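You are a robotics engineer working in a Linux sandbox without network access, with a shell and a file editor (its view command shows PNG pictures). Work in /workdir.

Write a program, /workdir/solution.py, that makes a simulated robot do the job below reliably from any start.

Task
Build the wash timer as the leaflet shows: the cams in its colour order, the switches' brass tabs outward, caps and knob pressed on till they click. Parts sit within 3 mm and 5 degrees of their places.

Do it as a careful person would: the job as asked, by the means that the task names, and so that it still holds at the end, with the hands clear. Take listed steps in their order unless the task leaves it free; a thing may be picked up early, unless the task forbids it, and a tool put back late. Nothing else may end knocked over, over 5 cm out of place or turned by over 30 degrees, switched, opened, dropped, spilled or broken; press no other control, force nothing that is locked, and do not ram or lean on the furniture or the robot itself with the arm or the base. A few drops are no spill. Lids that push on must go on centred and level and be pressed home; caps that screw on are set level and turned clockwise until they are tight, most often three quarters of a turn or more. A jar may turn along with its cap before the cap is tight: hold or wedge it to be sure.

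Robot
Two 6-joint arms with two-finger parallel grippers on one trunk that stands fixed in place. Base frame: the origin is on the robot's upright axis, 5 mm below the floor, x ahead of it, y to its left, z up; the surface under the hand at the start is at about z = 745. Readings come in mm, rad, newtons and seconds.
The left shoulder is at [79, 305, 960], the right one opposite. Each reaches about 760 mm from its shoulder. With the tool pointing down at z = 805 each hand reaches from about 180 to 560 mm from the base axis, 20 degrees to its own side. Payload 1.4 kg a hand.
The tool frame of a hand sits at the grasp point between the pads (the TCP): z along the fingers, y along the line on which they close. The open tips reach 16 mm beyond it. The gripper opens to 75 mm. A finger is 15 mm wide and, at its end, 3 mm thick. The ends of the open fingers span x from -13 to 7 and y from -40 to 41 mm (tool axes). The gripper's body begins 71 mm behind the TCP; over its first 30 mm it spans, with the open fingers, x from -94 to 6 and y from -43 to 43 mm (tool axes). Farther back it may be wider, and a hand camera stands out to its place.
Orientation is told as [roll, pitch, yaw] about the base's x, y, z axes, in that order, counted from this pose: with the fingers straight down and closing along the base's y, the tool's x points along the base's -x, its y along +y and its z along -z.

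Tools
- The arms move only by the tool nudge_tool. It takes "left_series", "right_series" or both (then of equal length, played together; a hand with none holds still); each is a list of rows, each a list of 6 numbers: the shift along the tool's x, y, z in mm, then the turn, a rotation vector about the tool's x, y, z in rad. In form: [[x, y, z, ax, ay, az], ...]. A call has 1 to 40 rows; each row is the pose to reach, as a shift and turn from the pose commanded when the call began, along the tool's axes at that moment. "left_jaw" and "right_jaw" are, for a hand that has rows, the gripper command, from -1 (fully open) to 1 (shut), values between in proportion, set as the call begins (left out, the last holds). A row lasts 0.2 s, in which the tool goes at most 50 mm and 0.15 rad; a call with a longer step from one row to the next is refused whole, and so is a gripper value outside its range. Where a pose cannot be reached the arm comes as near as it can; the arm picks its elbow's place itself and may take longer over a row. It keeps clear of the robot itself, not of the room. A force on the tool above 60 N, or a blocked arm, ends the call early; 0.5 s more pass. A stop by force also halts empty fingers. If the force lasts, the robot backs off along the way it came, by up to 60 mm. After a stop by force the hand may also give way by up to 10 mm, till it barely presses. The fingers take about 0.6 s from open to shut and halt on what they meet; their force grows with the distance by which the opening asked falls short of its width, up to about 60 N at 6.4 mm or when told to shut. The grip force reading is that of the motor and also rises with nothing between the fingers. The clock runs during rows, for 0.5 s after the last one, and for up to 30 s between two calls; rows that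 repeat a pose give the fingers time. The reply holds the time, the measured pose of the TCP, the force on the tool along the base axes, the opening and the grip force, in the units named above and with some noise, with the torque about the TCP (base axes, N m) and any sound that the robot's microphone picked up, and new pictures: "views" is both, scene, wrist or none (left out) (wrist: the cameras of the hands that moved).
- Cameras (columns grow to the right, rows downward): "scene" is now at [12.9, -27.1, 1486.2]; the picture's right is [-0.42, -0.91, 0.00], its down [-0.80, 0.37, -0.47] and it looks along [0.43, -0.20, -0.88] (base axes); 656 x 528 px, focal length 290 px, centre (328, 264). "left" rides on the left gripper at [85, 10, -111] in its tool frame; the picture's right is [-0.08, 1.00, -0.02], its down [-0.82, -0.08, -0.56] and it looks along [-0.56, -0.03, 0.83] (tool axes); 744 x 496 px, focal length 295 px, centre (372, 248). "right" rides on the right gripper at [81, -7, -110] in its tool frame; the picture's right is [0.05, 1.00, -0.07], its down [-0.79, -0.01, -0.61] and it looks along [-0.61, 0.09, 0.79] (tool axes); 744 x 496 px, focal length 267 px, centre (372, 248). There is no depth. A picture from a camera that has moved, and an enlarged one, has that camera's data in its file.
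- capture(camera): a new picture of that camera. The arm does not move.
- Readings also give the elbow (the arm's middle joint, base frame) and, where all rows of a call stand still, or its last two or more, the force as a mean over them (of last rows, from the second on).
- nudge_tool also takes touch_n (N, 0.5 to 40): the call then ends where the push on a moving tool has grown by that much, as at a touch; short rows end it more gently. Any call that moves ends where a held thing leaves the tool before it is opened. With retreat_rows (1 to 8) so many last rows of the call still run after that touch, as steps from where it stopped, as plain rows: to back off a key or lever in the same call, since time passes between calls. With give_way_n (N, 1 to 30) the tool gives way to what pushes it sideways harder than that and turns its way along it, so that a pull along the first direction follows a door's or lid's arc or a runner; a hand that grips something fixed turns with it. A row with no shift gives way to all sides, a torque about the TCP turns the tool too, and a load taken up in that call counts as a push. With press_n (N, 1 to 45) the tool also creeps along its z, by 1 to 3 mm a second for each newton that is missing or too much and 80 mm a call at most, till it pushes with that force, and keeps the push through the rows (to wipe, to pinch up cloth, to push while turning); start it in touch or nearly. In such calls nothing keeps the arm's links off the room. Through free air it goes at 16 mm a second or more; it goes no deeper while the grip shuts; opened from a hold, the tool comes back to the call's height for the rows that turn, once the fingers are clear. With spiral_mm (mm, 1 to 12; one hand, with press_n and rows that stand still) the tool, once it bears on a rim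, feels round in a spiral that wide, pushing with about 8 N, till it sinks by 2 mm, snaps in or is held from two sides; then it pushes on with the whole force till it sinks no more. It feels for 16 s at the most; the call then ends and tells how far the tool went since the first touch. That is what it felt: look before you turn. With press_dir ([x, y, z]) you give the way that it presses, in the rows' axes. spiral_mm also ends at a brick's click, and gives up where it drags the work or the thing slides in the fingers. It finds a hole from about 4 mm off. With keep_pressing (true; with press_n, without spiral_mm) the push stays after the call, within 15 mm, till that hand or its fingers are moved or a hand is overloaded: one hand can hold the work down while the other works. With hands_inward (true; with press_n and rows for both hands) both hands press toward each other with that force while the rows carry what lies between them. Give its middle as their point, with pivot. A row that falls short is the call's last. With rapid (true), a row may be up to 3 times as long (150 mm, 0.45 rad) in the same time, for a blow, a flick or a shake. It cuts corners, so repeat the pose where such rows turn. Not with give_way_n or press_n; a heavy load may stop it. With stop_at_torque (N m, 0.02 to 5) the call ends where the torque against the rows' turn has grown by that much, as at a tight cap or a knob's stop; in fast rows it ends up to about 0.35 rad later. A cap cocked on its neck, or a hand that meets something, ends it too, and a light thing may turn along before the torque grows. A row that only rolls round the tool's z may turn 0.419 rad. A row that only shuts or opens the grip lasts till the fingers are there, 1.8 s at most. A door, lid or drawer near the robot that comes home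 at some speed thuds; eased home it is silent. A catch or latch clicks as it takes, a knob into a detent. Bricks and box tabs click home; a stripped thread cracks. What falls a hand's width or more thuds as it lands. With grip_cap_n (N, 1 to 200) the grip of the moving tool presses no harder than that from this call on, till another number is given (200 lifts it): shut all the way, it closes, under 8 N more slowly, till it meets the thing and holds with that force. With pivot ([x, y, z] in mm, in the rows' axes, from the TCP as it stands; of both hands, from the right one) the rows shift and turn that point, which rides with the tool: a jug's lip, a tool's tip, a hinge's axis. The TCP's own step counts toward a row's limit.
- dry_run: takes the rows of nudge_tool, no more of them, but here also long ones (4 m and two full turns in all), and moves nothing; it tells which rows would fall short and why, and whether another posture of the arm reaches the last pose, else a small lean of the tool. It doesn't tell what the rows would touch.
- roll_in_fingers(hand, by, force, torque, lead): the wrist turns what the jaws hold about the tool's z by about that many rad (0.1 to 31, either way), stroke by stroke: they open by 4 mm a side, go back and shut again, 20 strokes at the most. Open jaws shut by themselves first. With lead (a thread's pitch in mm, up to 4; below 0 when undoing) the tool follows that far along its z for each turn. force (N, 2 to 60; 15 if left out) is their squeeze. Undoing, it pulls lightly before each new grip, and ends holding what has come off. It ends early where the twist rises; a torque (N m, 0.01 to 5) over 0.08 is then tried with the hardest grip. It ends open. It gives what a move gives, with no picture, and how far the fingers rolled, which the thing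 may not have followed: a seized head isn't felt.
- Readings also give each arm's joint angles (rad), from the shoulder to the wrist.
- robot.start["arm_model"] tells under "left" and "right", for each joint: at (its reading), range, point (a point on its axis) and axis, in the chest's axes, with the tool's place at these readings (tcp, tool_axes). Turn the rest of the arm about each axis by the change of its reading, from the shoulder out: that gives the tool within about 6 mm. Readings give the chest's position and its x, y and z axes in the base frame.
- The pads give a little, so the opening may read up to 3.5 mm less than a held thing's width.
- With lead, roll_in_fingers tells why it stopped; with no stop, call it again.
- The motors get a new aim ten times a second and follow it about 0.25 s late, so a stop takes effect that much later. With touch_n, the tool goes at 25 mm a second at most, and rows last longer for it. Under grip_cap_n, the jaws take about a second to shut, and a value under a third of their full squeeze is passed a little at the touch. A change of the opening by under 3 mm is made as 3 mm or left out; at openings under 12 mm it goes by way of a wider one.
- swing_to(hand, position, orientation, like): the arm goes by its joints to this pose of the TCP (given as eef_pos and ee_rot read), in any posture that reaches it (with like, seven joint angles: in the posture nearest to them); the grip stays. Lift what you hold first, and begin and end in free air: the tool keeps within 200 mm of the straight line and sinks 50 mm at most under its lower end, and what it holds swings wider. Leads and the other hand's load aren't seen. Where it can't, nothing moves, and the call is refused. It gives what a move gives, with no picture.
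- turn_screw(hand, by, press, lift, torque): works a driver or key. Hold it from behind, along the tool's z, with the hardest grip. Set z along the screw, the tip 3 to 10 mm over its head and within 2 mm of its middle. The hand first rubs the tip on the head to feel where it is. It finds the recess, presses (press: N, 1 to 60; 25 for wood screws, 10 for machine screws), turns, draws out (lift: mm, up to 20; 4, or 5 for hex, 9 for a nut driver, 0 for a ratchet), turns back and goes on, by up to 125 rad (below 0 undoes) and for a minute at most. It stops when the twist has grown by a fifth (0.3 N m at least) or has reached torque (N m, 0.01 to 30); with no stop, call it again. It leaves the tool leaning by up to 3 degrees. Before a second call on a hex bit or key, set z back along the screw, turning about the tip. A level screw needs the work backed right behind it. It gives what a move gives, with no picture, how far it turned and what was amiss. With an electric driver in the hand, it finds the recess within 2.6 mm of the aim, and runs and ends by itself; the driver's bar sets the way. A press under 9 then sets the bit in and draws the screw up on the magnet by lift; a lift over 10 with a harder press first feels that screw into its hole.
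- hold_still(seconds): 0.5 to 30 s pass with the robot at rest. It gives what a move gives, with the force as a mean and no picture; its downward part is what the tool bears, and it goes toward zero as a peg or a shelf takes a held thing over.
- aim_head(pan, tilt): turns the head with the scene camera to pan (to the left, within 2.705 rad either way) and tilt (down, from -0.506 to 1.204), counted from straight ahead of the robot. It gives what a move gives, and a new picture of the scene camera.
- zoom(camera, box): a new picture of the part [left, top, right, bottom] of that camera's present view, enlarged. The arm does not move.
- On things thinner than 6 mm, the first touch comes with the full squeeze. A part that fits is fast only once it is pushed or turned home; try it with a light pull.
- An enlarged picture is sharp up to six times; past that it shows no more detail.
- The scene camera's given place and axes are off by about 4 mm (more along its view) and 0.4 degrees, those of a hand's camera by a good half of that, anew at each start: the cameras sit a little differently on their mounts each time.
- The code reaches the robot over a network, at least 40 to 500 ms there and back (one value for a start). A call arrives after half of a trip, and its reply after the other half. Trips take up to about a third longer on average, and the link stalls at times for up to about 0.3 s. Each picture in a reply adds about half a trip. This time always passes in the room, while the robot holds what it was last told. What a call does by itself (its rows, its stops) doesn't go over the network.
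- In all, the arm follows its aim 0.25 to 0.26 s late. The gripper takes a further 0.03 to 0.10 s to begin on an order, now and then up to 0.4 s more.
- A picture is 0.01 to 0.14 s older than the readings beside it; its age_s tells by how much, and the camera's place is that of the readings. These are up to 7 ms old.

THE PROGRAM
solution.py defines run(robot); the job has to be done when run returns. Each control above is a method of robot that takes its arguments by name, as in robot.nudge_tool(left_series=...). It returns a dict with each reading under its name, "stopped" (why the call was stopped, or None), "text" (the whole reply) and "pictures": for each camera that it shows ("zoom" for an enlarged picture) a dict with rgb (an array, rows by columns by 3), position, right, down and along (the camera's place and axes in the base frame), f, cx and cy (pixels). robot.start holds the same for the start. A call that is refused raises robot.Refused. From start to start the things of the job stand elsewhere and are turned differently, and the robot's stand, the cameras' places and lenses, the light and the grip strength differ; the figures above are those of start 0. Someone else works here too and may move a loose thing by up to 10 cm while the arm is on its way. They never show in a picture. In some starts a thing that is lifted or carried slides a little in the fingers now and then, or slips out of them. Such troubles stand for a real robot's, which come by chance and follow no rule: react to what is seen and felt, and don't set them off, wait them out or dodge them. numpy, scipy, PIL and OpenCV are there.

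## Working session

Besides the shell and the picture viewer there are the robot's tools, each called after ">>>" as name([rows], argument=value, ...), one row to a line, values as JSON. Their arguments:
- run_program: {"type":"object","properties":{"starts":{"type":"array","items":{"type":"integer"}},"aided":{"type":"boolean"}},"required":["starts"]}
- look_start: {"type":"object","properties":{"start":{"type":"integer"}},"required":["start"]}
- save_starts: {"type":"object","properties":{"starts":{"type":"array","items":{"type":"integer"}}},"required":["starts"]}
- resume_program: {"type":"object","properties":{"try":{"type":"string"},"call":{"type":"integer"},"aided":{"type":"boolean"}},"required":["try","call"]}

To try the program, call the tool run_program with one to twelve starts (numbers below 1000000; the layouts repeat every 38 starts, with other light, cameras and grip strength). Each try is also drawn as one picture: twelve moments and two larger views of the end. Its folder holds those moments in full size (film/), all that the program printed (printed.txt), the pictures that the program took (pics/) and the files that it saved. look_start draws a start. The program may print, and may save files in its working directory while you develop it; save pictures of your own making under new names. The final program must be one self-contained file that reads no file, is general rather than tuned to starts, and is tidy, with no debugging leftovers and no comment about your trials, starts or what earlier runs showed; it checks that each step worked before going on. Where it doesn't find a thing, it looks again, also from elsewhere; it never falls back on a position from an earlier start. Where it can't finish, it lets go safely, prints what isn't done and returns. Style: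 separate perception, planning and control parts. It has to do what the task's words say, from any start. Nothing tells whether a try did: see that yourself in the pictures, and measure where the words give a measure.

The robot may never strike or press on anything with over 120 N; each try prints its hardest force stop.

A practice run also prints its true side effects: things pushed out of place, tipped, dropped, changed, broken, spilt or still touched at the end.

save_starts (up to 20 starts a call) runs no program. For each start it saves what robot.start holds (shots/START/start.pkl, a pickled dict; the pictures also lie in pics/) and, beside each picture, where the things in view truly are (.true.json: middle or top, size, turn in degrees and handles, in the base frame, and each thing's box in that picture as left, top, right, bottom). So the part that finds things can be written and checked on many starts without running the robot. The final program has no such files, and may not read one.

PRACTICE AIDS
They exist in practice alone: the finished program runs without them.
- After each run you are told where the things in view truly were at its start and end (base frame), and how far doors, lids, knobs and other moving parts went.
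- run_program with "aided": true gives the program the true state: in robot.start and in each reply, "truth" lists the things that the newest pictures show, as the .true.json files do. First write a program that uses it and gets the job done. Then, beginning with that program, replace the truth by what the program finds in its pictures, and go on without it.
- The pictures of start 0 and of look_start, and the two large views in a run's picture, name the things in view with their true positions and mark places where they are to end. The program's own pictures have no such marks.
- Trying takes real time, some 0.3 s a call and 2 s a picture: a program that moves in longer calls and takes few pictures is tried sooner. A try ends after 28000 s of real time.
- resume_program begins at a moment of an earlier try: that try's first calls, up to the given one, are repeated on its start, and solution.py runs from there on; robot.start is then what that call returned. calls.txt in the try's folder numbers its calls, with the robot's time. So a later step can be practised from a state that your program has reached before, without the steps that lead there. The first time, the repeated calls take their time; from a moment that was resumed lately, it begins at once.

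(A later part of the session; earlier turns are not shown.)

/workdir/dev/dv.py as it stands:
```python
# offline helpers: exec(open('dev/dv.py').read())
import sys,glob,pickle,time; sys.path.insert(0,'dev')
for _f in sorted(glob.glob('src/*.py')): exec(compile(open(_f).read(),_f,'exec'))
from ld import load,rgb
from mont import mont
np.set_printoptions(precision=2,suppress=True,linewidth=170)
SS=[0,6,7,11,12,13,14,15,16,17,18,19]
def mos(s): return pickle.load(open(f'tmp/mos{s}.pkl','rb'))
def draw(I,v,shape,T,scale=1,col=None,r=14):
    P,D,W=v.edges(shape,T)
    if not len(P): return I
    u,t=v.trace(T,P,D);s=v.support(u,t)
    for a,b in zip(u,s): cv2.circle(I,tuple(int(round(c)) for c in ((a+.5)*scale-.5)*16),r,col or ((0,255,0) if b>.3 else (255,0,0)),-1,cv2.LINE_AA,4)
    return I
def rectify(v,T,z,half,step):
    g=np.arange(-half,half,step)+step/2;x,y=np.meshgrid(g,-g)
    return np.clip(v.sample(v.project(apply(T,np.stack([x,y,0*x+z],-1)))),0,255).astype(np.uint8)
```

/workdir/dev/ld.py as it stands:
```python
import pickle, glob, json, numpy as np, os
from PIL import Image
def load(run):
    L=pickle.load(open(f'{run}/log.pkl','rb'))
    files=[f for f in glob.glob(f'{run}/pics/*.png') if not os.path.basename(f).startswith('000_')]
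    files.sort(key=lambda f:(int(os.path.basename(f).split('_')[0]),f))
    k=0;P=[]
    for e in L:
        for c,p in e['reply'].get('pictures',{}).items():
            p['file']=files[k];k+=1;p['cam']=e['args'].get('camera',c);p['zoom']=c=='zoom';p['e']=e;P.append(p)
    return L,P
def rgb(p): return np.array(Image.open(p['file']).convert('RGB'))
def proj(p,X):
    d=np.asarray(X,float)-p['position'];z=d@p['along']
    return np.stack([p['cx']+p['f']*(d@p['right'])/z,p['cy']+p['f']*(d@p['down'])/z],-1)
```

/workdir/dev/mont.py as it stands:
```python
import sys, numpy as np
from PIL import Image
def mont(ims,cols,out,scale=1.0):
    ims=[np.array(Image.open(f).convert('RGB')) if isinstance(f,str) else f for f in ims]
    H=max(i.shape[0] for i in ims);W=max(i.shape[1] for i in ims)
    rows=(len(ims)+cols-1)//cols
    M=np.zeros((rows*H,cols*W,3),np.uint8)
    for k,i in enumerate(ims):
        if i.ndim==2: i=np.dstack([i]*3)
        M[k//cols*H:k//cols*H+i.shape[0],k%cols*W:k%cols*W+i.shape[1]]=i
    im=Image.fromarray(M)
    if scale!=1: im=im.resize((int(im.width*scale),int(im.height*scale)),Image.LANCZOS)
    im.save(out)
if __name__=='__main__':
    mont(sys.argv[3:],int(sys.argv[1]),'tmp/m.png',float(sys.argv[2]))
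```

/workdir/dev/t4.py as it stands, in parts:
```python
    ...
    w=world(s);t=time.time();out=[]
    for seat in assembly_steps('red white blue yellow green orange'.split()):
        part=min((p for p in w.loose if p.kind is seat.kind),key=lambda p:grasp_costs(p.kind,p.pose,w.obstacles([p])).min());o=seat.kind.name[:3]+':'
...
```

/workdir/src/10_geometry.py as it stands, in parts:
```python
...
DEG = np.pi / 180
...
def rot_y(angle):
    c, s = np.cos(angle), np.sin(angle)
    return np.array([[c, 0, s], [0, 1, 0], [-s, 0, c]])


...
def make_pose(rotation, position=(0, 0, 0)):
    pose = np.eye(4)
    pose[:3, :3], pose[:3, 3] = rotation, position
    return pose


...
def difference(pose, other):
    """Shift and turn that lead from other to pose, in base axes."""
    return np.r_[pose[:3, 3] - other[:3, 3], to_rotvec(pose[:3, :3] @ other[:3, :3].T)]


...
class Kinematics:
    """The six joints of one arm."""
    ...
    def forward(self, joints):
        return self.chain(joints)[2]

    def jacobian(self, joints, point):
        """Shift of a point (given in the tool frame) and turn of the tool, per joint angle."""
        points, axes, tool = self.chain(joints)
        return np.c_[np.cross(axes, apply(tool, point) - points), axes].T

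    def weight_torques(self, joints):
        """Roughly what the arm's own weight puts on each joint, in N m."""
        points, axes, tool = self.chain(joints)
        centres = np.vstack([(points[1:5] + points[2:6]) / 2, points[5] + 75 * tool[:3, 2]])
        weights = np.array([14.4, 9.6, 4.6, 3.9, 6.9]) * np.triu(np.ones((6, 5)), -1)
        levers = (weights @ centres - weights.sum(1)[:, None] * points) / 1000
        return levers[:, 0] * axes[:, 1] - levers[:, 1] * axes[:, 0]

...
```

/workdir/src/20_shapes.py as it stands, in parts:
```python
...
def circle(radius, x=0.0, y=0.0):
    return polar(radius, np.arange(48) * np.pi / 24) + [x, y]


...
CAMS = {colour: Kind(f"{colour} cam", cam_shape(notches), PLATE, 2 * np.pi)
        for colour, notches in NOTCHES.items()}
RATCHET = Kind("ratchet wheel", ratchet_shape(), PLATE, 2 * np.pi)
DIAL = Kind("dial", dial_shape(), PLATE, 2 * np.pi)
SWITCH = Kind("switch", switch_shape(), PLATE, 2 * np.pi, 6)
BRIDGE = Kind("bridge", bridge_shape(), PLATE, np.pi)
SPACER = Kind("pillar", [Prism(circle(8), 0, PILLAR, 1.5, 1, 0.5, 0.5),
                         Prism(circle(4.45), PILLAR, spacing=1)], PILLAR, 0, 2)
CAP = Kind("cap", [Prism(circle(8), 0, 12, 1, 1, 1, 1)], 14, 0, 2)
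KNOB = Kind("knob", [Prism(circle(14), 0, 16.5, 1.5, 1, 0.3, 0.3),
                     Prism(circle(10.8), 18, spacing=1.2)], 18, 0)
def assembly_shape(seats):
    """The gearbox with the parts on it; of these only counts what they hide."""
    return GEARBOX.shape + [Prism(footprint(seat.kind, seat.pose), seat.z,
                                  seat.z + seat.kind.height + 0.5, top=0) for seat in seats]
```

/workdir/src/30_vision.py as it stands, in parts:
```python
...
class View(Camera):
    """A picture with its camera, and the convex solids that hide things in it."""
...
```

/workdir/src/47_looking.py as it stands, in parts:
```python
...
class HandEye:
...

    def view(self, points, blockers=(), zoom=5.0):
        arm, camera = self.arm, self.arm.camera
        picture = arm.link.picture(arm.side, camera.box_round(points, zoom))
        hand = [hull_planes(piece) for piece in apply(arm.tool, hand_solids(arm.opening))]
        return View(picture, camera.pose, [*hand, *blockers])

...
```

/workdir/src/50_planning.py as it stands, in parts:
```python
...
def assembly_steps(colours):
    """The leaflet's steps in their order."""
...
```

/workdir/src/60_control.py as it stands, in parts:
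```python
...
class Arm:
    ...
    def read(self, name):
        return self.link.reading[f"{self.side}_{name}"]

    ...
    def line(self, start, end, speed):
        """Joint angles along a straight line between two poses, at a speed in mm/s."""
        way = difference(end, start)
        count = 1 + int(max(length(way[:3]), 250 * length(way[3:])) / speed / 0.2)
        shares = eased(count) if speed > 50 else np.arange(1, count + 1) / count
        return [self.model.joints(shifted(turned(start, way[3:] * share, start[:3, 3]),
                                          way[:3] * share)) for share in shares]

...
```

>>> run_program(starts=[7,0], aided=true)

```text
start 7: the program ran to its end; ended at 316 s after 140 calls; force stops 0; side effects: timer ratchet is still touched; timer base is still touched; picture: runs/009_start7/film.png
truly, at the start (base frame, mm): timer gearbox middle [491.0, -61.0, 811.0], turned -141.0 degrees; ratchet wheel middle [555.0, 190.0, 757.0], turned 167.0 degrees; red cam middle [457.0, 180.0, 757.0], turned -48.0 degrees; switch block middle [443.0, -373.0, 757.0], turned 45.0 degrees; white cam middle [313.0, 200.0, 753.0], turned -90.0 degrees; switch block middle [469.0, -428.0, 757.0], turned 37.0 degrees; blue cam middle [299.0, 271.0, 753.0], turned -73.0 degrees; switch block middle [535.0, -386.0, 757.0], turned -175.0 degrees; yellow cam middle [384.0, 113.0, 757.0], turned 86.0 degrees; switch block middle [501.0, -340.0, 757.0], turned 110.0 degrees; green cam middle [475.0, 122.0, 757.0], turned 127.0 degrees; switch block middle [384.0, -441.0, 753.0], turned 149.0 degrees; orange cam middle [578.0, 260.0, 757.0], turned -97.0 degrees; switch block middle [549.0, -460.0, 757.0], turned 13.0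 degrees; pillar middle [550.0, -252.0, 782.0], turned 84.0 degrees; pillar middle [487.0, -277.0, 782.0], turned 144.0 degrees
truly, at the end (base frame, mm): timer gearbox middle [491.0, -61.0, 811.0], turned -141.0 degrees; ratchet wheel middle [491.0, -60.0, 795.0], turned -129.0 degrees; red cam middle [459.0, 180.0, 757.0], turned -48.0 degrees; switch block middle [443.0, -373.0, 757.0], turned 45.0 degrees; white cam middle [313.0, 200.0, 753.0], turned -90.0 degrees; switch block middle [469.0, -428.0, 757.0], turned 37.0 degrees; blue cam middle [299.0, 271.0, 753.0], turned -73.0 degrees; switch block middle [535.0, -386.0, 757.0], turned -175.0 degrees; yellow cam middle [385.0, 114.0, 757.0], turned 86.0 degrees; switch block middle [501.0, -340.0, 757.0], turned 110.0 degrees; green cam middle [477.0, 122.0, 757.0], turned 127.0 degrees; switch block middle [384.0, -441.0, 753.0], turned 149.0 degrees; orange cam middle [579.0, 260.0, 757.0], turned -97.0 degrees; switch block middle [549.0, -460.0, 757.0], turned 13.0 degrees; pillar middle [550.0, -252.0, 782.0], turned 84.0 degrees; pillar middle [487.0, -277.0, 782.0], turned 144.0 degrees
140 trouble what=the gearbox is not where it was
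Traceback (most recent call last):
  File "solution.py", line 1823, in run
    try: _run(_Proxy(robot))
         ~~~~^^^^^^^^^^^^^^^
  File "solution.py", line 1789, in run
    Job(robot).build()
    ~~~~~~~~~~~~~~~~^^
  File "solution.py", line 1784, in build
    self.place(seat)
    ~~~~~~~~~~^^^^^^
  File "solution.py", line 1767, in place
    hand.fit(world, seat, move.turn)
    ~~~~~~~~^^^^^^^^^^^^^^^^^^^^^^^^
  File "solution.py", line 1679, in fit
    gearbox = self.eye.gearbox(gearbox, world.fitted, held, 3)  # DEV
  File "solution.py", line 995, in gearbox
    raise Trouble("the gearbox is not where it was")
<run_path>.Trouble: the gearbox is not where it was

calls [140, 67] wall 360 cpu 22 sim 315.7

start 0: the program ran to its end; ended at 455 s after 209 calls; force stops 0; side effects: none; picture: runs/009_start0/film.png
truly, at the start (base frame, mm): timer gearbox middle [458.0, -226.0, 807.0], turned 47.0 degrees; ratchet wheel middle [677.0, 88.0, 753.0], turned 178.0 degrees; red cam middle [613.0, 57.0, 753.0], turned 32.0 degrees; switch block middle [403.0, -457.0, 753.0], turned 124.0 degrees; white cam middle [446.0, 233.0, 749.0], turned 111.0 degrees; switch block middle [248.0, -575.0, 749.0], turned -176.0 degrees; blue cam middle [506.0, 147.0, 753.0], turned -30.0 degrees; switch block middle [363.0, -586.0, 753.0], turned -62.0 degrees; yellow cam middle [469.0, -23.0, 753.0], turned -53.0 degrees; switch block middle [502.0, -497.0, 753.0], turned 80.0 degrees; green cam middle [689.0, 169.0, 749.0], turned -102.0 degrees; switch block middle [303.0, -426.0, 749.0], turned 70.0 degrees; orange cam middle [398.0, 42.0, 749.0], turned 108.0 degrees; switch block middle [436.0, -536.0, 753.0], turned 166.0 degrees; pillar middle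 [493.0, -420.0, 778.0], turned -87.0 degrees; pillar middle [461.0, -432.0, 778.0], turned 164.0 degrees
truly, at the end (base frame, mm): timer gearbox middle [458.0, -226.0, 807.0], turned 47.0 degrees; ratchet wheel middle [458.0, -226.0, 787.0], turned 45.0 degrees; red cam middle [457.0, -227.0, 795.0], turned 47.0 degrees; switch block middle [403.0, -457.0, 753.0], turned 124.0 degrees; white cam middle [446.0, 233.0, 749.0], turned 111.0 degrees; switch block middle [248.0, -575.0, 749.0], turned -176.0 degrees; blue cam middle [507.0, 147.0, 753.0], turned -30.0 degrees; switch block middle [491.0, -190.0, 795.0], turned 46.0 degrees; yellow cam middle [469.0, -23.0, 753.0], turned -53.0 degrees; switch block middle [502.0, -497.0, 753.0], turned 80.0 degrees; green cam middle [689.0, 169.0, 749.0], turned -102.0 degrees; switch block middle [303.0, -426.0, 749.0], turned 70.0 degrees; orange cam middle [398.0, 42.0, 749.0], turned 108.0 degrees; switch block middle [436.0, -536.0, 753.0], turned 166.0 degrees; pillar middle [493.0, -420.0, 778.0], turned -87.0 degrees; pillar middle [461.0, -432.0, 778.0], turned 164.0 degrees
89 trouble what=the ratchet wheel is not where it was
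calls [209, 96] wall 551 cpu 35 sim 455.0
```

```bash
cd /workdir && cat runs/009_start0/notes.txt | cut -c1-170
```

```text
19 survey g=0.92 n=20 of=20
22   (own pic 14 score 0.91)
24   (own pic 15 score 0.90)
26   (own pic 16 score 0.91)
28   (own pic 17 score 0.87)
30   (own pic 18 score 0.88)
32   (own pic 19 score 0.88)
34   (own pic 20 score 0.86)
36   (own pic 21 score 0.86)
38   (own pic 22 score 0.91)
38 calibrated n=9 worst=3.97 zeros=[0.61 -0.03 -1.45 1.71 1.21 -1.13] shift=[9.12 -1.20 -3.01] mount=[1.45 -0.43 -1.48]
42 unmoved score=0.93 d=[-0.14 0.06 0.18 0.00 0.00 0.00]
44   (own pic 25 score 0.90)
46   (own pic 26 score 0.87)
48   (own pic 27 score 0.85)
50   (own pic 28 score 0.82)
52   (own pic 29 score 0.88)
54   (own pic 30 score 0.87)
56   (own pic 31 score 0.84)
58   (own pic 32 score 0.88)
60   (own pic 33 score 0.84)
60 calibrated n=9 worst=4.15 zeros=[-0.37 -0.02 -1.90 1.14 -0.44 -2.41] shift=[8.56 0.25 -3.55] mount=[-0.91 -1.43 -3.36]
64 unmoved score=0.93 d=[-0.17 0.07 0.20 0.00 0.00 0.00]
64 move kind=ratchet wheel side=left tilt=42.00 cost=3.88 stop=True
67   (lying pic 36 score 0.93)
67 seen d=[-2.23 1.79 -3.84 0.45 -0.12 13.6]
67 move kind=ratchet wheel side=left tilt=42.00 cost=3.88 stop=True
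69   (lying pic 37 score 0.91)
69 seen d=[-2.79 1.11 -3.76 0.46 -0.05 0.10]
71   (lying pic 38 score 0.93)
71 seen2 d=[1.19 -0.53 -1.56 -0.18 0.10 -1.06] miss=[-1.26 0.19 -11.7 -0.07 0.97 -1.08]
73 down miss=[-0.92 0.84 -4.79 0.03 0.30 0.14]
76   (held pic 39 score 0.94)
76 taken w=48.60 d=[4.21 0.35 2.58 -0.17 0.39 -0.14]
79   (held pic 40 score 0.94)
80 set d=[0.75 -0.95 -1.71 0.01 -0.29 -0.09]
82 move kind=ratchet wheel side=right tilt=10.00 cost=0.27 stop=False
87   (lying pic 41 score 0.90)
87 seen d=[1.06 2.72 3.99 0.15 0.06 1.59]
89   (lying pic 42 score 0.00)
89 trouble what=the ratchet wheel is not where it was
105 survey g=0.92 n=20 of=20
105 move kind=ratchet wheel side=right tilt=10.00 cost=0.27 stop=False
108   (lying pic 56 score 0.91)
108 seen d=[2.34 2.44 1.66 0.65 0.28 0.26]
110   (lying pic 57 score 0.84)
110 seen2 d=[1.22 -1.11 3.35 -0.30 -0.49 2.57] miss=[2.78 -0.93 4.48 0.01 -0.78 2.06]
112 down miss=[-0.57 -0.13 2.60 -0.15 0.01 -0.11]
115   (held pic 58 score 0.87)
115 taken w=48.60 d=[-0.51 -0.47 -2.56 0.01 0.04 0.27]
117   (held pic 59 score 0.86)
118   (gearbox pic 60 score 0.92)
118 gearbox d=[-0.48 0.19 -1.43 0.12 0.04 0.07]
120   (gearbox pic 61 score 0.90)
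120 aim miss=[1.72 -0.32 -5.10 -0.01 -0.19 -0.03] left=[2.69 -0.13 0.17 -0.03] trim=[-0.58 0.20 -0.01]
122   (gearbox pic 62 score 0.90)
122 aim miss=[1.60 0.06 -5.14 0.16 -0.20 -0.00] left=[2.58 0.25 0.15 -0.00] trim=[-0.57 0.08 -0.01]
124   (gearbox pic 63 score 0.90)
124 aim miss=[-1.08 -0.41 -5.10 0.03 0.41 0.02] left=[-0.15 -0.22 -0.01 0.02] trim=[0.05 0.05 -0.03]
125 tap depth=6 at=[-0.98 0.10 -4.91 0.15 1.12 -0.03]
126   (held pic 64 score 0.87)
127   (gearbox pic 65 score 0.76)
127 tapped kind=ratchet wheel at=[-1.23 0.44 -5.08 0.31 1.17 0.19]
129   (held pic 66 score 0.77)
130   (gearbox pic 67 score 0.81)
130 lowered at=[-0.35 -0.26 1.82 -0.05 -0.14 -0.57]
132 move kind=switch side=right tilt=10.00 cost=0.02 stop=False
134   (lying pic 68 score 0.96)
134 seen d=[-2.57 -3.95 1.70 0.06 0.34 0.15]
136   (lying pic 69 score 0.97)
136 seen2 d=[-0.41 -0.13 1.78 0.20 0.26 -0.04] miss=[0.52 1.13 2.20 0.29 0.74 -0.27]
137 down miss=[2.67 -0.89 3.63 -0.48 -0.29 0.14]
140   (held pic 70 score 0.90)
140 taken w=43.20 d=[-2.88 -0.48 -3.72 0.03 -0.13 -0.28]
142   (held pic 71 score 0.90)
143   (gearbox pic 72 score 0.87)
143 gearbox d=[-0.07 -0.05 -1.19 0.06 0.07 -0.32]
145   (gearbox pic 73 score 0.90)
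145 aim miss=[1.49 1.88 -4.77 0.32 -0.54 0.29] left=[2.59 2.16 0.12 0.29] trim=[-0.66 -0.50 -0.21]
147   (gearbox pic 74 score 0.87)
147 aim miss=[-2.11 0.46 -4.74 0.03 0.11 0.20] left=[-1.06 0.73 -0.08 0.20] trim=[0.20 -0.33 -0.14]
149   (gearbox pic 75 score 0.91)
149 aim miss=[-1.25 -0.83 -4.39 -0.44 0.22 0.05] left=[-0.27 -0.58 -0.02 0.05] trim=[0.10 0.14 -0.08]
151   (gearbox pic 76 score 0.90)
151 aim miss=[-1.17 -0.82 -4.48 -0.54 0.25 -0.00] left=[-0.17 -0.56 -0.01 -0.00] trim=[0.07 0.15 -0.03]
152 tap depth=6 at=[0.01 0.38 -1.92 0.60 0.20 -0.07]
153 tap depth=10 at=[0.55 1.56 -9.38 0.80 0.63 0.23]
154   (held pic 77 score 0.93)
155   (gearbox pic 78 score 0.90)
155 tapped kind=switch at=[-0.50 0.38 -9.67 0.93 0.62 0.21]
157   (held pic 79 score 0.47)
158   (gearbox pic 80 score 0.92)
158 lowered at=[-0.40 -0.19 0.66 -0.60 -0.11 -0.17]
160 move kind=red cam side=left tilt=32.00 cost=3.00 stop=True
165   (lying pic 81 score 0.98)
165 seen d=[-1.41 0.68 -4.17 0.35 -0.03 -0.05]
167   (lying pic 82 score 0.99)
167 seen2 d=[-0.52 -0.58 -0.15 -0.05 0.10 -0.06] miss=[-2.97 0.78 -9.73 0.05 0.83 -0.18]
170 down miss=[-1.32 1.84 -4.08 0.07 0.44 -0.04]
173   (held pic 83 score 0.98)
173 taken w=41.90 d=[4.03 0.34 2.46 -0.00 0.50 0.14]
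175   (held pic 84 score 0.98)
176 set d=[1.61 -1.71 -1.12 -0.29 -0.25 -0.11]
178 move kind=red cam side=right tilt=10.00 cost=0.15 stop=False
183   (lying pic 85 score 0.99)
183 seen d=[1.12 4.08 1.32 0.19 0.23 0.18]
185   (lying pic 86 score 0.99)
185 seen2 d=[0.47 1.57 0.99 0.16 -0.28 -0.22] miss=[1.97 1.24 2.12 0.23 -0.71 -0.33]
186 down miss=[-0.96 -0.24 2.25 -0.27 0.16 0.10]
189   (held pic 87 score 0.99)
189 taken w=43.50 d=[0.15 -0.41 -2.13 0.14 0.03 -0.20]
191   (held pic 88 score 0.97)
192   (gearbox pic 89 score 0.92)
192 gearbox d=[-0.24 -0.05 -1.60 0.12 0.05 0.22]
194   (gearbox pic 90 score 0.91)
194 aim miss=[-1.56 -0.43 -5.11 -0.21 0.29 -0.12] left=[-0.64 -0.26 -0.04 -0.12] trim=[0.14 0.06 0.11]
196   (gearbox pic 91 score 0.90)
196 aim miss=[-1.15 -0.59 -5.11 -0.14 0.26 0.03] left=[-0.22 -0.41 -0.01 0.03] trim=[0.07 0.10 -0.06]
198   (gearbox pic 92 score 0.91)
198 aim miss=[-0.70 -0.36 -5.20 -0.14 0.08 -0.04] left=[0.24 -0.18 0.02 -0.04] trim=[-0.05 0.08 0.03]
199 tap depth=6 at=[0.79 1.13 -1.59 0.44 0.49 0.29]
200 tap depth=10 at=[1.02 1.32 -9.44 0.88 1.02 0.25]
201   (held pic 93 score 0.95)
202   (gearbox pic 94 score 0.85)
202 tapped kind=red cam at=[-0.23 0.37 -9.49 1.02 1.12 0.18]
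204   (held pic 95 score 0.85)
205   (gearbox pic 96 score 0.84)
205 lowered at=[-0.59 0.02 0.05 -0.12 0.01 -0.33]
```

```bash
cd /workdir && cat runs/009_start7/notes.txt | grep -v '(own' | cut -c1-170
```

```text
19 survey g=0.94 n=20 of=20
38 calibrated n=9 worst=4.72 zeros=[0.13 0.17 -1.94 1.36 -0.10 0.99] shift=[6.26 -5.47 1.72] mount=[-2.21 0.98 -3.14]
42 unmoved score=0.95 d=[-0.10 0.03 0.15 -0.00 -0.00 0.00]
60 calibrated n=9 worst=8.55 zeros=[-0.43 0.04 0.20 1.48 -0.22 -2.81] shift=[10.4 -3.77 5.21] mount=[-5.06 -1.72 1.01]
64 unmoved score=0.95 d=[-0.09 0.03 0.13 -0.00 -0.00 0.00]
64 move kind=ratchet wheel side=left tilt=10.00 cost=2.32 stop=True
67   (lying pic 36 score 0.69)
67 seen d=[0.03 2.31 2.73 0.02 0.06 -9.62]
67 move kind=ratchet wheel side=left tilt=10.00 cost=2.32 stop=True
69   (lying pic 37 score 0.85)
69 seen d=[-0.48 1.64 2.57 -0.06 0.12 -0.18]
71   (lying pic 38 score 0.90)
71 seen2 d=[-0.75 -0.33 -1.71 -0.03 -0.06 -0.04] miss=[-2.60 -1.37 -6.12 -0.15 0.27 -0.37]
73 down miss=[1.35 -0.76 2.76 -0.02 -0.24 0.23]
76   (held pic 39 score 0.87)
76 taken w=48.60 d=[0.02 0.18 -2.16 -0.19 0.11 -0.56]
79   (held pic 40 score 0.87)
80 set d=[-2.61 0.43 3.44 0.22 0.21 -0.17]
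82 move kind=ratchet wheel side=right tilt=10.00 cost=0.29 stop=False
87   (lying pic 41 score 0.87)
87 seen d=[-0.92 2.97 1.51 0.31 0.06 -3.16]
89   (lying pic 42 score 0.92)
89 seen2 d=[-1.60 1.49 2.69 0.06 0.24 -10.2] miss=[0.18 0.99 2.07 -0.13 -0.17 -10.3]
91 down miss=[-1.56 -0.79 1.41 -0.28 0.30 0.32]
94   (held pic 43 score 0.91)
94 taken w=48.60 d=[0.73 0.35 -2.39 -0.31 -0.05 -0.92]
97   (held pic 44 score 0.85)
98   (gearbox pic 45 score 0.89)
98 gearbox d=[3.26 1.72 2.35 -0.15 -0.07 0.11]
100   (gearbox pic 46 score 0.90)
100 aim miss=[0.42 0.42 -0.63 0.20 -0.34 0.27] left=[0.52 0.48 0.02 0.27] trim=[-0.16 -0.11 -0.25]
102   (gearbox pic 47 score 0.89)
102 aim miss=[0.17 0.38 -1.06 0.30 -0.48 0.08] left=[0.33 0.47 0.01 0.08] trim=[-0.12 -0.09 -0.07]
104   (gearbox pic 48 score 0.88)
104 aim miss=[-1.38 -0.96 -3.28 -0.10 -0.09 -0.03] left=[-0.90 -0.70 -0.04 -0.03] trim=[0.25 0.06 0.01]
106   (gearbox pic 49 score 0.88)
106 aim miss=[1.69 1.14 -4.72 0.24 -0.46 -0.05] left=[2.37 1.52 0.07 -0.05] trim=[-0.62 -0.04 0.06]
108   (gearbox pic 50 score 0.89)
108 aim miss=[1.04 0.76 -6.02 0.28 -0.50 0.00] left=[1.89 1.24 0.05 0.00] trim=[-0.50 -0.05 0.01]
110   (gearbox pic 51 score 0.87)
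110 aim miss=[-0.82 -0.20 -7.82 -0.01 -0.06 -0.03] left=[0.25 0.40 0.01 -0.03] trim=[-0.09 -0.06 0.04]
111 tap depth=6 at=[-1.40 0.32 1.38 -0.23 -0.52 0.22]
112 tap depth=10 at=[-1.20 1.35 1.26 -0.24 -0.67 0.12]
113   (held pic 52 score 0.88)
114   (gearbox pic 53 score 0.89)
114 tapped kind=ratchet wheel at=[-1.14 0.47 0.82 -0.15 -0.80 -0.15]
116   (gearbox pic 54 score 0.87)
116 aim miss=[-1.08 -0.35 -1.04 0.40 -0.67 0.17] left=[-0.93 -0.27 -0.02 0.17] trim=[0.21 -0.11 -0.15]
118   (gearbox pic 55 score 0.87)
118 aim miss=[0.33 0.42 -2.13 0.56 -0.89 0.18] left=[0.65 0.59 0.02 0.18] trim=[-0.19 -0.10 -0.17]
120   (gearbox pic 56 score 0.88)
120 aim miss=[-2.13 -1.18 -2.38 0.21 -0.59 0.05] left=[-1.79 -0.99 -0.05 0.05] trim=[0.45 -0.01 -0.05]
122   (gearbox pic 57 score 0.88)
122 aim miss=[0.50 0.63 -2.11 0.49 -1.21 -0.27] left=[0.82 0.80 0.02 -0.27] trim=[-0.24 -0.03 0.28]
124   (gearbox pic 58 score 0.88)
124 aim miss=[-2.98 -1.71 -4.02 0.15 -0.33 0.09] left=[-2.41 -1.40 -0.08 0.09] trim=[0.62 -0.01 -0.09]
126   (gearbox pic 59 score 0.87)
126 aim miss=[-1.25 -0.53 -3.69 0.28 -0.61 -0.08] left=[-0.72 -0.24 -0.02 -0.08] trim=[0.17 -0.03 0.09]
127 tap depth=6 at=[-1.18 0.26 0.84 -0.18 -1.01 0.03]
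128 tap depth=10 at=[-1.74 -0.01 0.53 -0.20 -0.92 0.21]
129   (held pic 60 score 0.88)
130   (gearbox pic 61 score 0.89)
130 tapped kind=ratchet wheel at=[-2.07 0.51 0.94 -0.16 -1.08 -0.05]
132   (gearbox pic 62 score 0.88)
132 aim miss=[-2.79 -1.62 -0.87 0.54 -0.92 -0.01] left=[-2.67 -1.55 -0.06 -0.01] trim=[0.69 0.02 0.00]
134   (gearbox pic 63 score 0.91)
134 aim miss=[-0.33 -0.23 -0.73 0.81 -1.42 -0.01] left=[-0.22 -0.17 -0.00 -0.01] trim=[0.06 0.01 0.01]
135 tap depth=6 at=[1.74 -1.00 -6.80 -0.61 -2.53 0.12]
136   (held pic 64 score 0.83)
137   (gearbox pic 65 score 0.89)
137 tapped kind=ratchet wheel at=[1.48 -0.80 -7.34 -0.66 -2.57 0.04]
139   (held pic 66 score 0.66)
140   (gearbox pic 67 score 0.43)
140 trouble what=the gearbox is not where it was
```

```bash
cd /workdir && cat > dev/lg.py <<'E'
exec(open('dev/dv.py').read())
import os
from PIL import Image
def NOTE(*a,**k): pass
def SHOW(*a,**k): pass
ALL=[*CAMS.values(),RATCHET,DIAL,SWITCH,BRIDGE,SPACER,CAP,KNOB];K={k.name:k for k in ALL}
STEPS=assembly_steps('red white blue yellow green orange'.split())
class Run:
    def __init__(s,name):
        s.dir=sorted(glob.glob('runs/'+name.replace(':','_start').rjust(3,'0')))[-1];s.L=pickle.load(open(s.dir+'/log.pkl','rb'))
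        s.files=sorted((f for f in glob.glob(s.dir+'/pics/*.png') if not os.path.basename(f).startswith('000_')),key=lambda f:int(os.path.basename(f).split('_')[0]))
        s.shows={e['pic']:e for e in s.L if e['tag']=='show'}
    def tag(s,t): return [e for e in s.L if e['tag']==t]
    def rgb(s,n): return np.array(Image.open(s.files[n-1]).convert('RGB'))
    def view(s,n):
        e=s.shows[n];return View(dict(rgb=s.rgb(n),f=e['f'],cx=e['c'][0],cy=e['c'][1]),e['cam'],e['blockers'])
    def shape(s,n):
        e=s.shows[n];return K[e['kind']].shape if 'kind' in e else assembly_shape(STEPS[:e.get('seats',0)])
    def over(s,n,pose=None):
        e=s.shows[n];I=draw(s.rgb(n),s.view(n),s.shape(n),e['pose'] if pose is None else pose)
        return cv2.putText(I,'%d %s %.2f'%(n,e['what'],e['score']),(5,20),0,.7,(255,0,255),2)
E
sed -i 's/^for _f in sorted/NOTE=SHOW=lambda *a,**k:None\nfor _f in sorted/' dev/dv.py
cat > dev/ov.py <<'E'
exec(open('dev/lg.py').read())
# ov.py cols scale run:start pic pic ... run:start pic ...
ims=[]
for a in sys.argv[3:]:
    if ':' in a: R=Run(a)
    else: ims.append(R.rgb(int(a[1:])) if a[0]=='r' else R.over(int(a)))
mont(ims,int(sys.argv[1]),'tmp/m.png',float(sys.argv[2]))
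E
cat > dev/fl.py <<'E'
exec(open('dev/lg.py').read())
R=Run(sys.argv[1]);a,b=map(int,sys.argv[2:4])
for e in R.tag('follow'):
    if a<=e['n']<=b:
        print(e['n'],e['side'][0],'%2d'%e['rows'],' | '.join('%s %5.2f %6.2f %5.2f'%('-0+'[int(w)+1],l/DEG,np.clip((af-bf)/DEG,-99,99),(g+l-af)/DEG) for w,l,g,bf,af in zip(e['ways'],e['lead'],e['goal'],e['before'],e['after'])))
E
echo "way lead moved cmd-after"; python3 dev/fl.py 009:7 86 135; python3 dev/ov.py 2 .9 009:7 41 42 66 67
```

```text
way lead moved cmd-after
86 r 58 +  0.62  99.00  0.42 | +  1.29  29.94  1.34 | +  0.66  -7.32  0.48 | - -0.57 -21.91 -0.82 | +  0.74   9.39  0.78 | +  0.71  96.05  0.56
88 r  7 +  0.50   0.09  0.47 | +  1.32   5.27  1.24 | +  0.55   3.16  0.85 | - -0.72  -8.21 -1.07 | - -0.96  -0.64 -0.54 | +  0.62   3.20  0.74
90 r  4 +  0.48   0.08  0.65 | 0  0.08  -0.08  0.16 | 0 -0.19   0.06 -0.25 | +  0.77   1.90  0.61 | - -0.71  -0.15 -0.71 | +  0.69  10.24  1.12
91 r  5 +  0.58   0.10  0.62 | +  1.27   1.92  1.44 | +  0.73   0.77  0.75 | - -0.93  -3.20 -0.71 | 0  0.03   0.02  0.00 | +  0.95   0.68  0.69
93 r  3 0 -0.03   0.04 -0.07 | - -1.11  -1.87 -2.17 | - -1.12  -1.32 -1.23 | +  0.67   4.12  0.89 | 0  0.03   0.12 -0.09 | 0  0.12   0.05  0.08
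96 r 38 - -0.64 -19.80 -0.54 | - -1.74  13.48 -2.20 | +  0.73 -54.42  0.23 | - -0.93  27.85 -0.63 | - -0.71  -8.13 -0.52 | - -0.70 -99.00 -0.63
99 r  4 +  0.58   0.17  0.58 | - -2.02  -0.92 -1.84 | +  0.43   7.18 -1.24 | - -0.75  -6.91  0.37 | +  0.76   0.31  0.77 | +  0.95   0.66  0.65
101 r  1 0  0.00   0.13 -0.13 | 0 -0.32   0.13 -0.45 | 0 -0.67   0.00 -0.67 | - -0.15   0.13 -0.44 | - -0.59   0.07 -0.77 | - -0.66  -0.11 -0.80
103 r  1 0  0.00  -0.10  0.10 | 0 -0.32  -0.16 -0.16 | 0 -0.67  -0.17 -0.50 | - -0.32  -0.17 -0.27 | - -0.70  -0.13 -0.67 | - -0.74  -0.12 -0.69
105 r  1 0  0.00   0.01 -0.01 | 0 -0.32  -0.10 -0.22 | 0 -0.67  -0.19 -0.48 | +  0.80   0.74  0.31 | +  0.77   0.06  0.76 | 0  0.03  -0.02  0.05
107 r  1 0  0.00   0.08 -0.08 | 0 -0.32   0.16 -0.48 | 0 -0.67  -0.53 -0.13 | - -0.29   0.51 -1.42 | - -0.68   0.05 -0.77 | +  0.77  -0.04  0.87
109 r  1 0  0.00   0.00  0.00 | 0 -0.32  -0.02 -0.29 | 0 -0.67  -0.35 -0.31 | - -0.97  -0.12 -1.35 | - -0.74   0.03 -0.82 | 0  0.06   0.14 -0.08
111 r  4 0  0.00  -0.02  0.02 | +  1.27   0.98  1.98 | 0 -0.67  -0.34 -0.33 | 0 -0.35  -0.14 -0.20 | 0 -0.01  -0.14  0.13 | 0  0.06  -0.19  0.25
112 r  4 0  0.00  -0.11  0.11 | +  1.27   0.26  2.21 | 0 -0.67  -0.46 -0.21 | 0 -0.35   0.35 -0.69 | 0 -0.01   0.02 -0.03 | 0  0.06  -0.01  0.07
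115 r  1 0  0.00   0.18 -0.18 | - -1.91   0.03 -2.57 | 0 -0.67  -0.44 -0.23 | 0 -0.35   0.34 -0.69 | 0 -0.01   0.06 -0.07 | 0  0.06   0.05  0.01
117 r  1 0  0.00  -0.05  0.06 | 0 -0.52   0.06 -0.58 | 0 -0.67  -0.12 -0.55 | +  0.51   0.28  0.43 | - -0.79   0.02 -0.91 | - -0.71   0.06 -0.92
119 r  1 0  0.00   0.03 -0.03 | 0 -0.52  -0.07 -0.45 | 0 -0.67   0.13 -0.80 | - -1.20  -0.47 -0.92 | - -0.86  -0.07 -0.89 | - -0.84  -0.03 -0.97
121 r  1 0  0.00  -0.18  0.18 | 0 -0.52   0.16 -0.67 | 0 -0.67  -0.30 -0.37 | +  0.46   0.79  0.12 | 0 -0.06  -0.22  0.16 | - -0.92  -0.33 -0.64
123 r  1 0  0.00   0.11 -0.10 | 0 -0.52  -0.13 -0.39 | 0 -0.67  -0.11 -0.56 | - -1.03  -0.70 -0.57 | 0 -0.06   0.27 -0.33 | +  0.83   0.24  0.88
125 r  1 0  0.00  -0.04  0.04 | 0 -0.52   0.14 -0.66 | 0 -0.67  -0.26 -0.41 | +  0.26   0.41  0.47 | 0 -0.06  -0.15  0.09 | - -0.75  -0.20 -0.65
127 r  4 0  0.00   0.03 -0.03 | +  1.27   0.51  1.93 | 0 -0.67  -0.30 -0.37 | 0 -0.19   0.14 -0.33 | 0 -0.06   0.07 -0.13 | 0  0.08   0.07  0.01
128 r  4 0  0.00   0.03 -0.03 | +  1.27   0.05  2.37 | 0 -0.67  -0.03 -0.64 | 0 -0.19  -0.11 -0.08 | 0 -0.06  -0.06  0.00 | 0  0.08  -0.14  0.23
131 r  1 0  0.00  -0.08  0.08 | - -2.31  -0.21 -2.71 | 0 -0.67   0.02 -0.69 | 0 -0.19   0.22 -0.41 | 0 -0.06   0.10 -0.15 | 0  0.08   0.09 -0.00
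133 r  1 0  0.00  -0.05  0.05 | 0 -0.56   0.26 -0.83 | 0 -0.67  -0.20 -0.47 | +  0.39   0.51  0.57 | 0 -0.06  -0.07  0.01 | 0  0.08  -0.01  0.09
135 r  4 0  0.00   0.03 -0.03 | +  1.27   1.10  1.00 | 0 -0.67  -0.31 -0.36 | 0 -0.13   0.18 -0.31 | 0 -0.06  -0.20  0.14 | 0  0.08  -0.05  0.14
```

View /workdir/tmp/m.png

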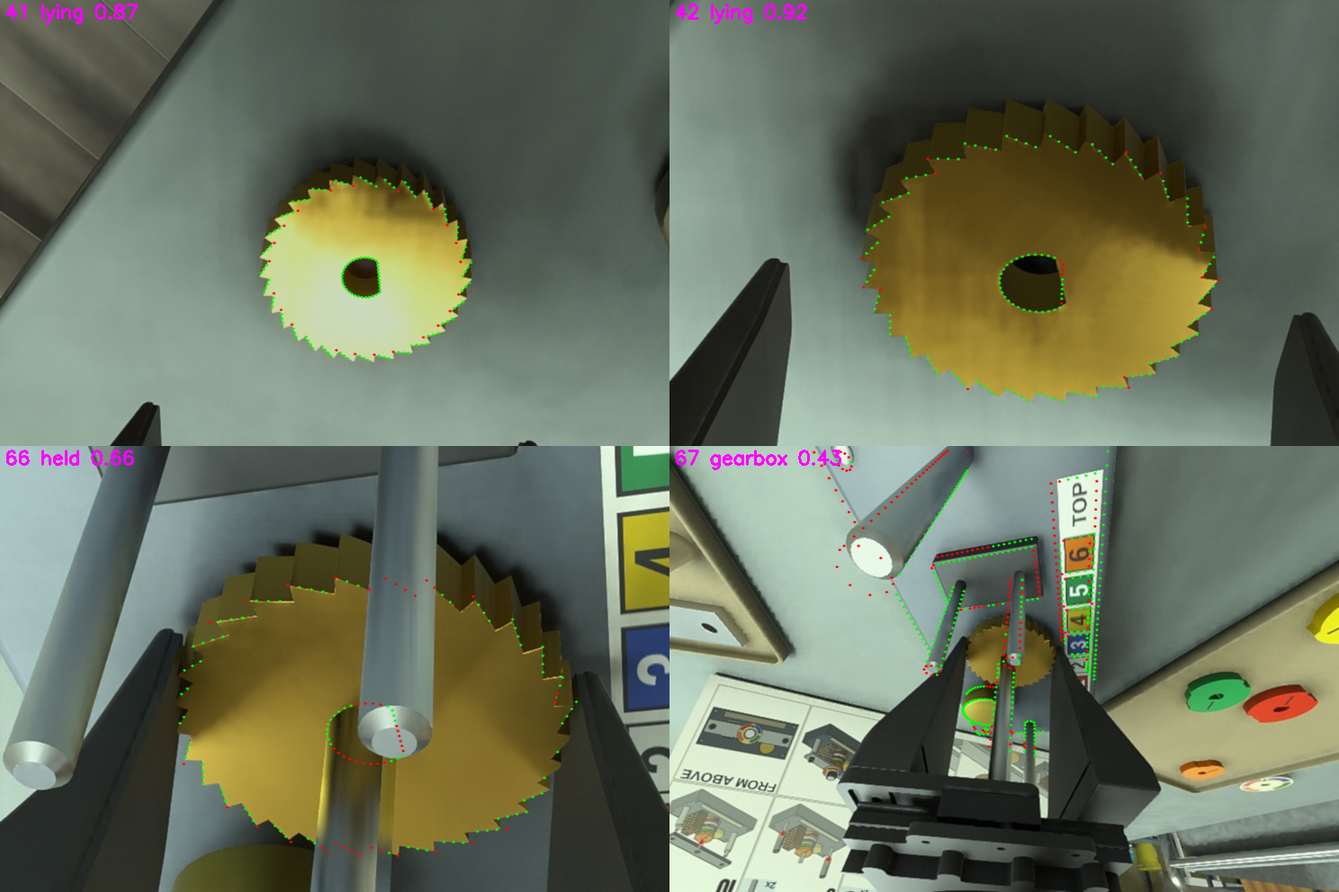

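```bash
cd /workdir && cat > dev/f2.py <<'E'
exec(open('dev/lg.py').read())
R=Run(sys.argv[1]);a,b=map(int,sys.argv[2:4]);C={e['n']:e for e in R.tag('call')};prev=None
for e in R.tag('follow'):
    r=C[e['n']]['reply'];s=e['side'];q=np.delete(r[s+'_joint angles'],2);k=Kinematics(s)
    P=make_pose(Rotation.from_euler('xyz',r[s+'_ee_rot']).as_matrix()@rot_y(np.pi),r[s+'_eef_pos']);cmd=e['goal']+e['lead']
    if a<=e['n']<=b: print(e['n'],''.join('-0+'[int(w)+1] for w in e['ways']),'q3 %.2f'%q[2],'moved',np.clip((q-prev)/DEG,-9,9),'cmd-q',(cmd-q)/DEG,'pose-fk',difference(P,k.forward(q))[:3],r['chest position'])
    prev=q
E
python3 dev/f2.py 009:7 93 135
```

```text
93 0--+00 q3 1.63 moved [-0.4  -2.12 -1.2   4.41  0.   -0.11] cmd-q [ 0.01 -2.08 -1.24  0.88 -0.03  0.07] pose-fk [-0.24  0.08  0.14] [0.1, 0.0, 960.0]
96 --+--- q3 0.67 moved [-9.    9.   -9.    9.   -8.19 -9.  ] cmd-q [-0.38 -2.32  0.51 -0.69 -0.39 -0.57] pose-fk [ 0.11 -0.58  0.21] [0.1, 0.0, 960.0]
99 +-+-++ q3 0.80 moved [ 0.57 -1.2   7.51 -6.99  0.57  0.8 ] cmd-q [ 0.34 -1.67 -1.28  0.39  0.63  0.56] pose-fk [-0.19 -0.3  -0.29] [0.1, 0.0, 960.0]
101 000--- q3 0.80 moved [-0.17  0.11  0.    0.   -0.17 -0.29] cmd-q [-0.07 -0.27 -0.71 -0.29 -0.67 -0.71] pose-fk [ 0.05  0.12 -0.45] [0.1, 0.0, 960.0]
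103 000--- q3 0.80 moved [ 0.   -0.11 -0.23 -0.11 -0.23 -0.11] cmd-q [ 0.06 -0.02 -0.48 -0.17 -0.47 -0.6 ] pose-fk [ 0.04 -0.12 -0.69] [0.1, 0.0, 960.0]
105 000++0 q3 0.79 moved [ 0.    0.   -0.4   1.09  0.4   0.11] cmd-q [-0.04 -0.18 -0.25  0.06  0.62  0.  ] pose-fk [ 0.08 -0.26 -0.68] [0.1, 0.0, 960.0]
107 000--+ q3 0.79 moved [ 0.    0.   -0.17  0.   -0.17  0.  ] cmd-q [-0.03 -0.28 -0.26 -1.17 -0.69  0.78] pose-fk [-0.24  0.18 -0.28] [0.1, 0.0, 960.0]
109 000--0 q3 0.78 moved [ 0.06  0.   -0.29 -0.17  0.    0.  ] cmd-q [-0.   -0.12 -0.51 -1.04 -0.7  -0.03] pose-fk [0.02 0.05 0.27] [0.1, 0.0, 960.0]
111 0+0000 q3 0.77 moved [ 0.    1.32 -0.74  0.17  0.11 -0.11] cmd-q [-0.    1.82 -0.12 -0.21 -0.01  0.23] pose-fk [-0.27  0.08  0.02] [0.1, 0.0, 960.0]
112 0+0000 q3 0.76 moved [-0.06  0.17 -0.4   0.34 -0.11  0.  ] cmd-q [ 0.04  2.13 -0.06 -0.7  -0.03  0.04] pose-fk [ 0.15 -0.12 -0.52] [0.1, 0.0, 960.0]
115 0-0000 q3 0.76 moved [ 0.   -0.17 -0.29  0.29  0.11  0.  ] cmd-q [-0.08 -2.45 -0.23 -0.63 -0.13  0.02] pose-fk [ 0.13  0.54 -0.2 ] [0.1, 0.0, 960.0]
117 000+-- q3 0.76 moved [ 0.06  0.11 -0.17  0.46 -0.23  0.  ] cmd-q [ 0.04 -0.5  -0.5   0.31 -0.72 -0.85] pose-fk [ 0.05 -0.06  0.03] [0.1, 0.0, 960.0]
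119 000--- q3 0.76 moved [ 0.   -0.11  0.17 -0.74 -0.11 -0.11] cmd-q [-0.01 -0.33 -0.79 -0.77 -0.66 -0.82] pose-fk [ 0.08 -0.18 -0.17] [0.1, 0.0, 960.0]
121 000+0- q3 0.76 moved [-0.06  0.11 -0.11  0.74  0.11 -0.29] cmd-q [ 0.08 -0.51 -0.54  0.32  0.06 -0.53] pose-fk [-0.22 -0.14  0.3 ] [0.1, 0.0, 960.0]
123 000-0+ q3 0.75 moved [ 0.    0.   -0.4  -0.57  0.    0.4 ] cmd-q [-0.1  -0.36 -0.44 -0.5  -0.15  0.83] pose-fk [ 0.25 -0.48  0.06] [0.1, 0.0, 960.0]
125 000+0- q3 0.75 moved [ 0.    0.    0.11  0.4   0.11 -0.29] cmd-q [ 0.   -0.49 -0.66  0.55  0.   -0.61] pose-fk [0.17 0.07 0.57] [0.1, 0.0, 960.0]
127 0+0000 q3 0.75 moved [ 0.    0.57 -0.29 -0.11 -0.11  0.11] cmd-q [-0.03  2.05 -0.63  0.01 -0.03  0.01] pose-fk [ 0.15 -0.26 -0.2 ] [0.1, 0.0, 960.0]
128 0+0000 q3 0.74 moved [ 0.06  0.29 -0.4   0.29  0.11  0.  ] cmd-q [-0.06  2.25 -0.54 -0.13 -0.08  0.08] pose-fk [ 0.26 -0.09  0.11] [0.1, 0.0, 960.0]
131 0-0000 q3 0.74 moved [-0.06 -0.29 -0.11  0.11 -0.11  0.  ] cmd-q [ 0.03 -2.76 -0.45 -0.36 -0.03 -0.06] pose-fk [-0.05 -0.48  0.23] [0.1, 0.0, 960.0]
133 000+00 q3 0.74 moved [ 0.    0.11  0.    0.63  0.   -0.11] cmd-q [-0.05 -0.73 -0.43  0.49  0.07  0.14] pose-fk [ 0.26 -0.81 -0.13] [0.1, 0.0, 960.0]
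135 0+0000 q3 0.73 moved [-0.11  1.32 -0.4   0.06 -0.11  0.  ] cmd-q [ 0.01  0.88 -0.23 -0.26  0.12  0.13] pose-fk [-0.1   0.11 -0.02] [0.1, 0.0, 960.0]
```

```bash
cd /workdir && cat > dev/f3.py <<'E'
exec(open('dev/lg.py').read())
D=[]
for name in sys.argv[1:]:
  R=Run(name);C={e['n']:e for e in R.tag('call')}
  for e in R.tag('follow'):
    r=C[e['n']]['reply'];s=e['side'];q=np.delete(r[s+'_joint angles'],2);k=Kinematics(s);cmd=e['goal']+e['lead']
    J=k.jacobian(q,np.zeros(3));tau=-(np.r_[np.array(r[s+'_mean force'])/1000,r[s+'_wrist_torque']]@J)
    D.append(np.r_[q[2],(cmd-q)/DEG,tau/[80,80,80,10,10,10]/DEG])
    if name=='009:7' and 88<=e['n']<=125: print(e['n'],''.join('-0+'[int(w)+1] for w in e['ways']),D[-1][1:7],D[-1][7:])
D=np.array(D)
for m in (D[:,0]>1.2,D[:,0]<=1.2):
  print(m.sum(),[(np.polyfit(D[m,1+j],D[m,7+j],1).round(2),np.std(D[m,7+j]-np.polyval(np.polyfit(D[m,1+j],D[m,7+j],1),D[m,1+j])).round(2)) for j in range(6)])
E
python3 dev/f3.py 009:7 009:0
```

```text
88 +++--+ [ 0.27  1.2   0.74 -0.89 -0.51  0.55] [ 0.15  0.74  0.35 -0.62 -0.6   0.64]
90 +00+-+ [ 0.41  0.1  -0.31  0.56 -0.6   1.09] [ 0.26 -0.37 -0.69 -3.28 -1.59  0.85]
91 +++-0+ [ 0.37  1.41  0.66 -0.52  0.02  0.66] [ 0.28  1.02  0.69  1.01 -0.72 -0.03]
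93 0--+00 [ 0.01 -2.08 -1.24  0.88 -0.03  0.07] [-0.01 -1.64 -0.92 -0.01 -0.38 -0.05]
96 --+--- [-0.38 -2.32  0.51 -0.69 -0.39 -0.57] [-0.21  0.98  2.29 19.75  0.54 -1.11]
99 +-+-++ [ 0.34 -1.67 -1.28  0.39  0.63  0.56] [ 0.28  0.83  2.42 20.38 -0.73 -0.01]
101 000--- [-0.07 -0.27 -0.71 -0.29 -0.67 -0.71] [-0.06 -0.63 -0.61 -2.94 -0.17 -0.42]
103 000--- [ 0.06 -0.02 -0.48 -0.17 -0.47 -0.6 ] [ -0.01  -1.86  -2.39 -14.39  -0.27   0.06]
105 000++0 [-0.04 -0.18 -0.25  0.06  0.62  0.  ] [ -0.07  -1.57  -1.94 -11.26   0.37   0.41]
107 000--+ [-0.03 -0.28 -0.26 -1.17 -0.69  0.78] [ -0.07  -1.61  -2.12 -13.19  -0.29   0.86]
109 000--0 [-0.   -0.12 -0.51 -1.04 -0.7  -0.03] [ -0.14  -1.61  -2.29 -15.13  -0.15   0.58]Traceback (most recent call last):
  File "/workdir/dev/f3.py", line 7, in <module>
    J=k.jacobian(q,np.zeros(3));tau=-(np.r_[np.array(r[s+'_mean force'])/1000,r[s+'_wrist_torque']]@J)
                                                     ~^^^^^^^^^^^^^^^^^
KeyError: 'right_mean force'
```

```bash
cd /workdir && cat > dev/f3.py <<'E'
exec(open('dev/lg.py').read())
ims=[]
for name in sys.argv[1:]:
  R=Run(name);C={e['n']:e for e in R.tag('call')};P=[np.full((260,230,3),255,np.uint8) for j in range(6)]
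  for I in P:
    for v in range(-3,4): cv2.line(I,(0,130+v*40),(225,130+v*40),(0,0,0) if v==0 else (200,200,200))
    cv2.line(I,(115,0),(115,260),(200,200,200))
  for e in R.tag('follow'):
    r=C[e['n']]['reply'];s=e['side'];q=np.delete(r[s+'_joint angles'],2);k=Kinematics(s);cmd=e['goal']+e['lead'];g=k.weight_torques(q)
    for j in range(6):
        if e['free'] and e['ways'][j] and abs(e['after']-e['before'])[j]>.5*DEG:
            x=[q[2]-1.3,g[1]/7-1,q[2]-1.3,g[3]/2,g[4],q[2]-1.3][j]
            cv2.circle(P[j],(int(115+x*100),int(130-(cmd-q)[j]/DEG*40)),2 if e['rows']>12 else 3,((255,0,0) if s=='left' else (255,160,0)) if e['ways'][j]>0 else ((0,0,255) if s=='left' else (0,190,190)),-1 if e['rows']<=12 else 1)
  ims+=P
mont(ims,6,'tmp/m.png')
E
python3 dev/f3.py 009:7 009:0
```

```text
(no output)
```

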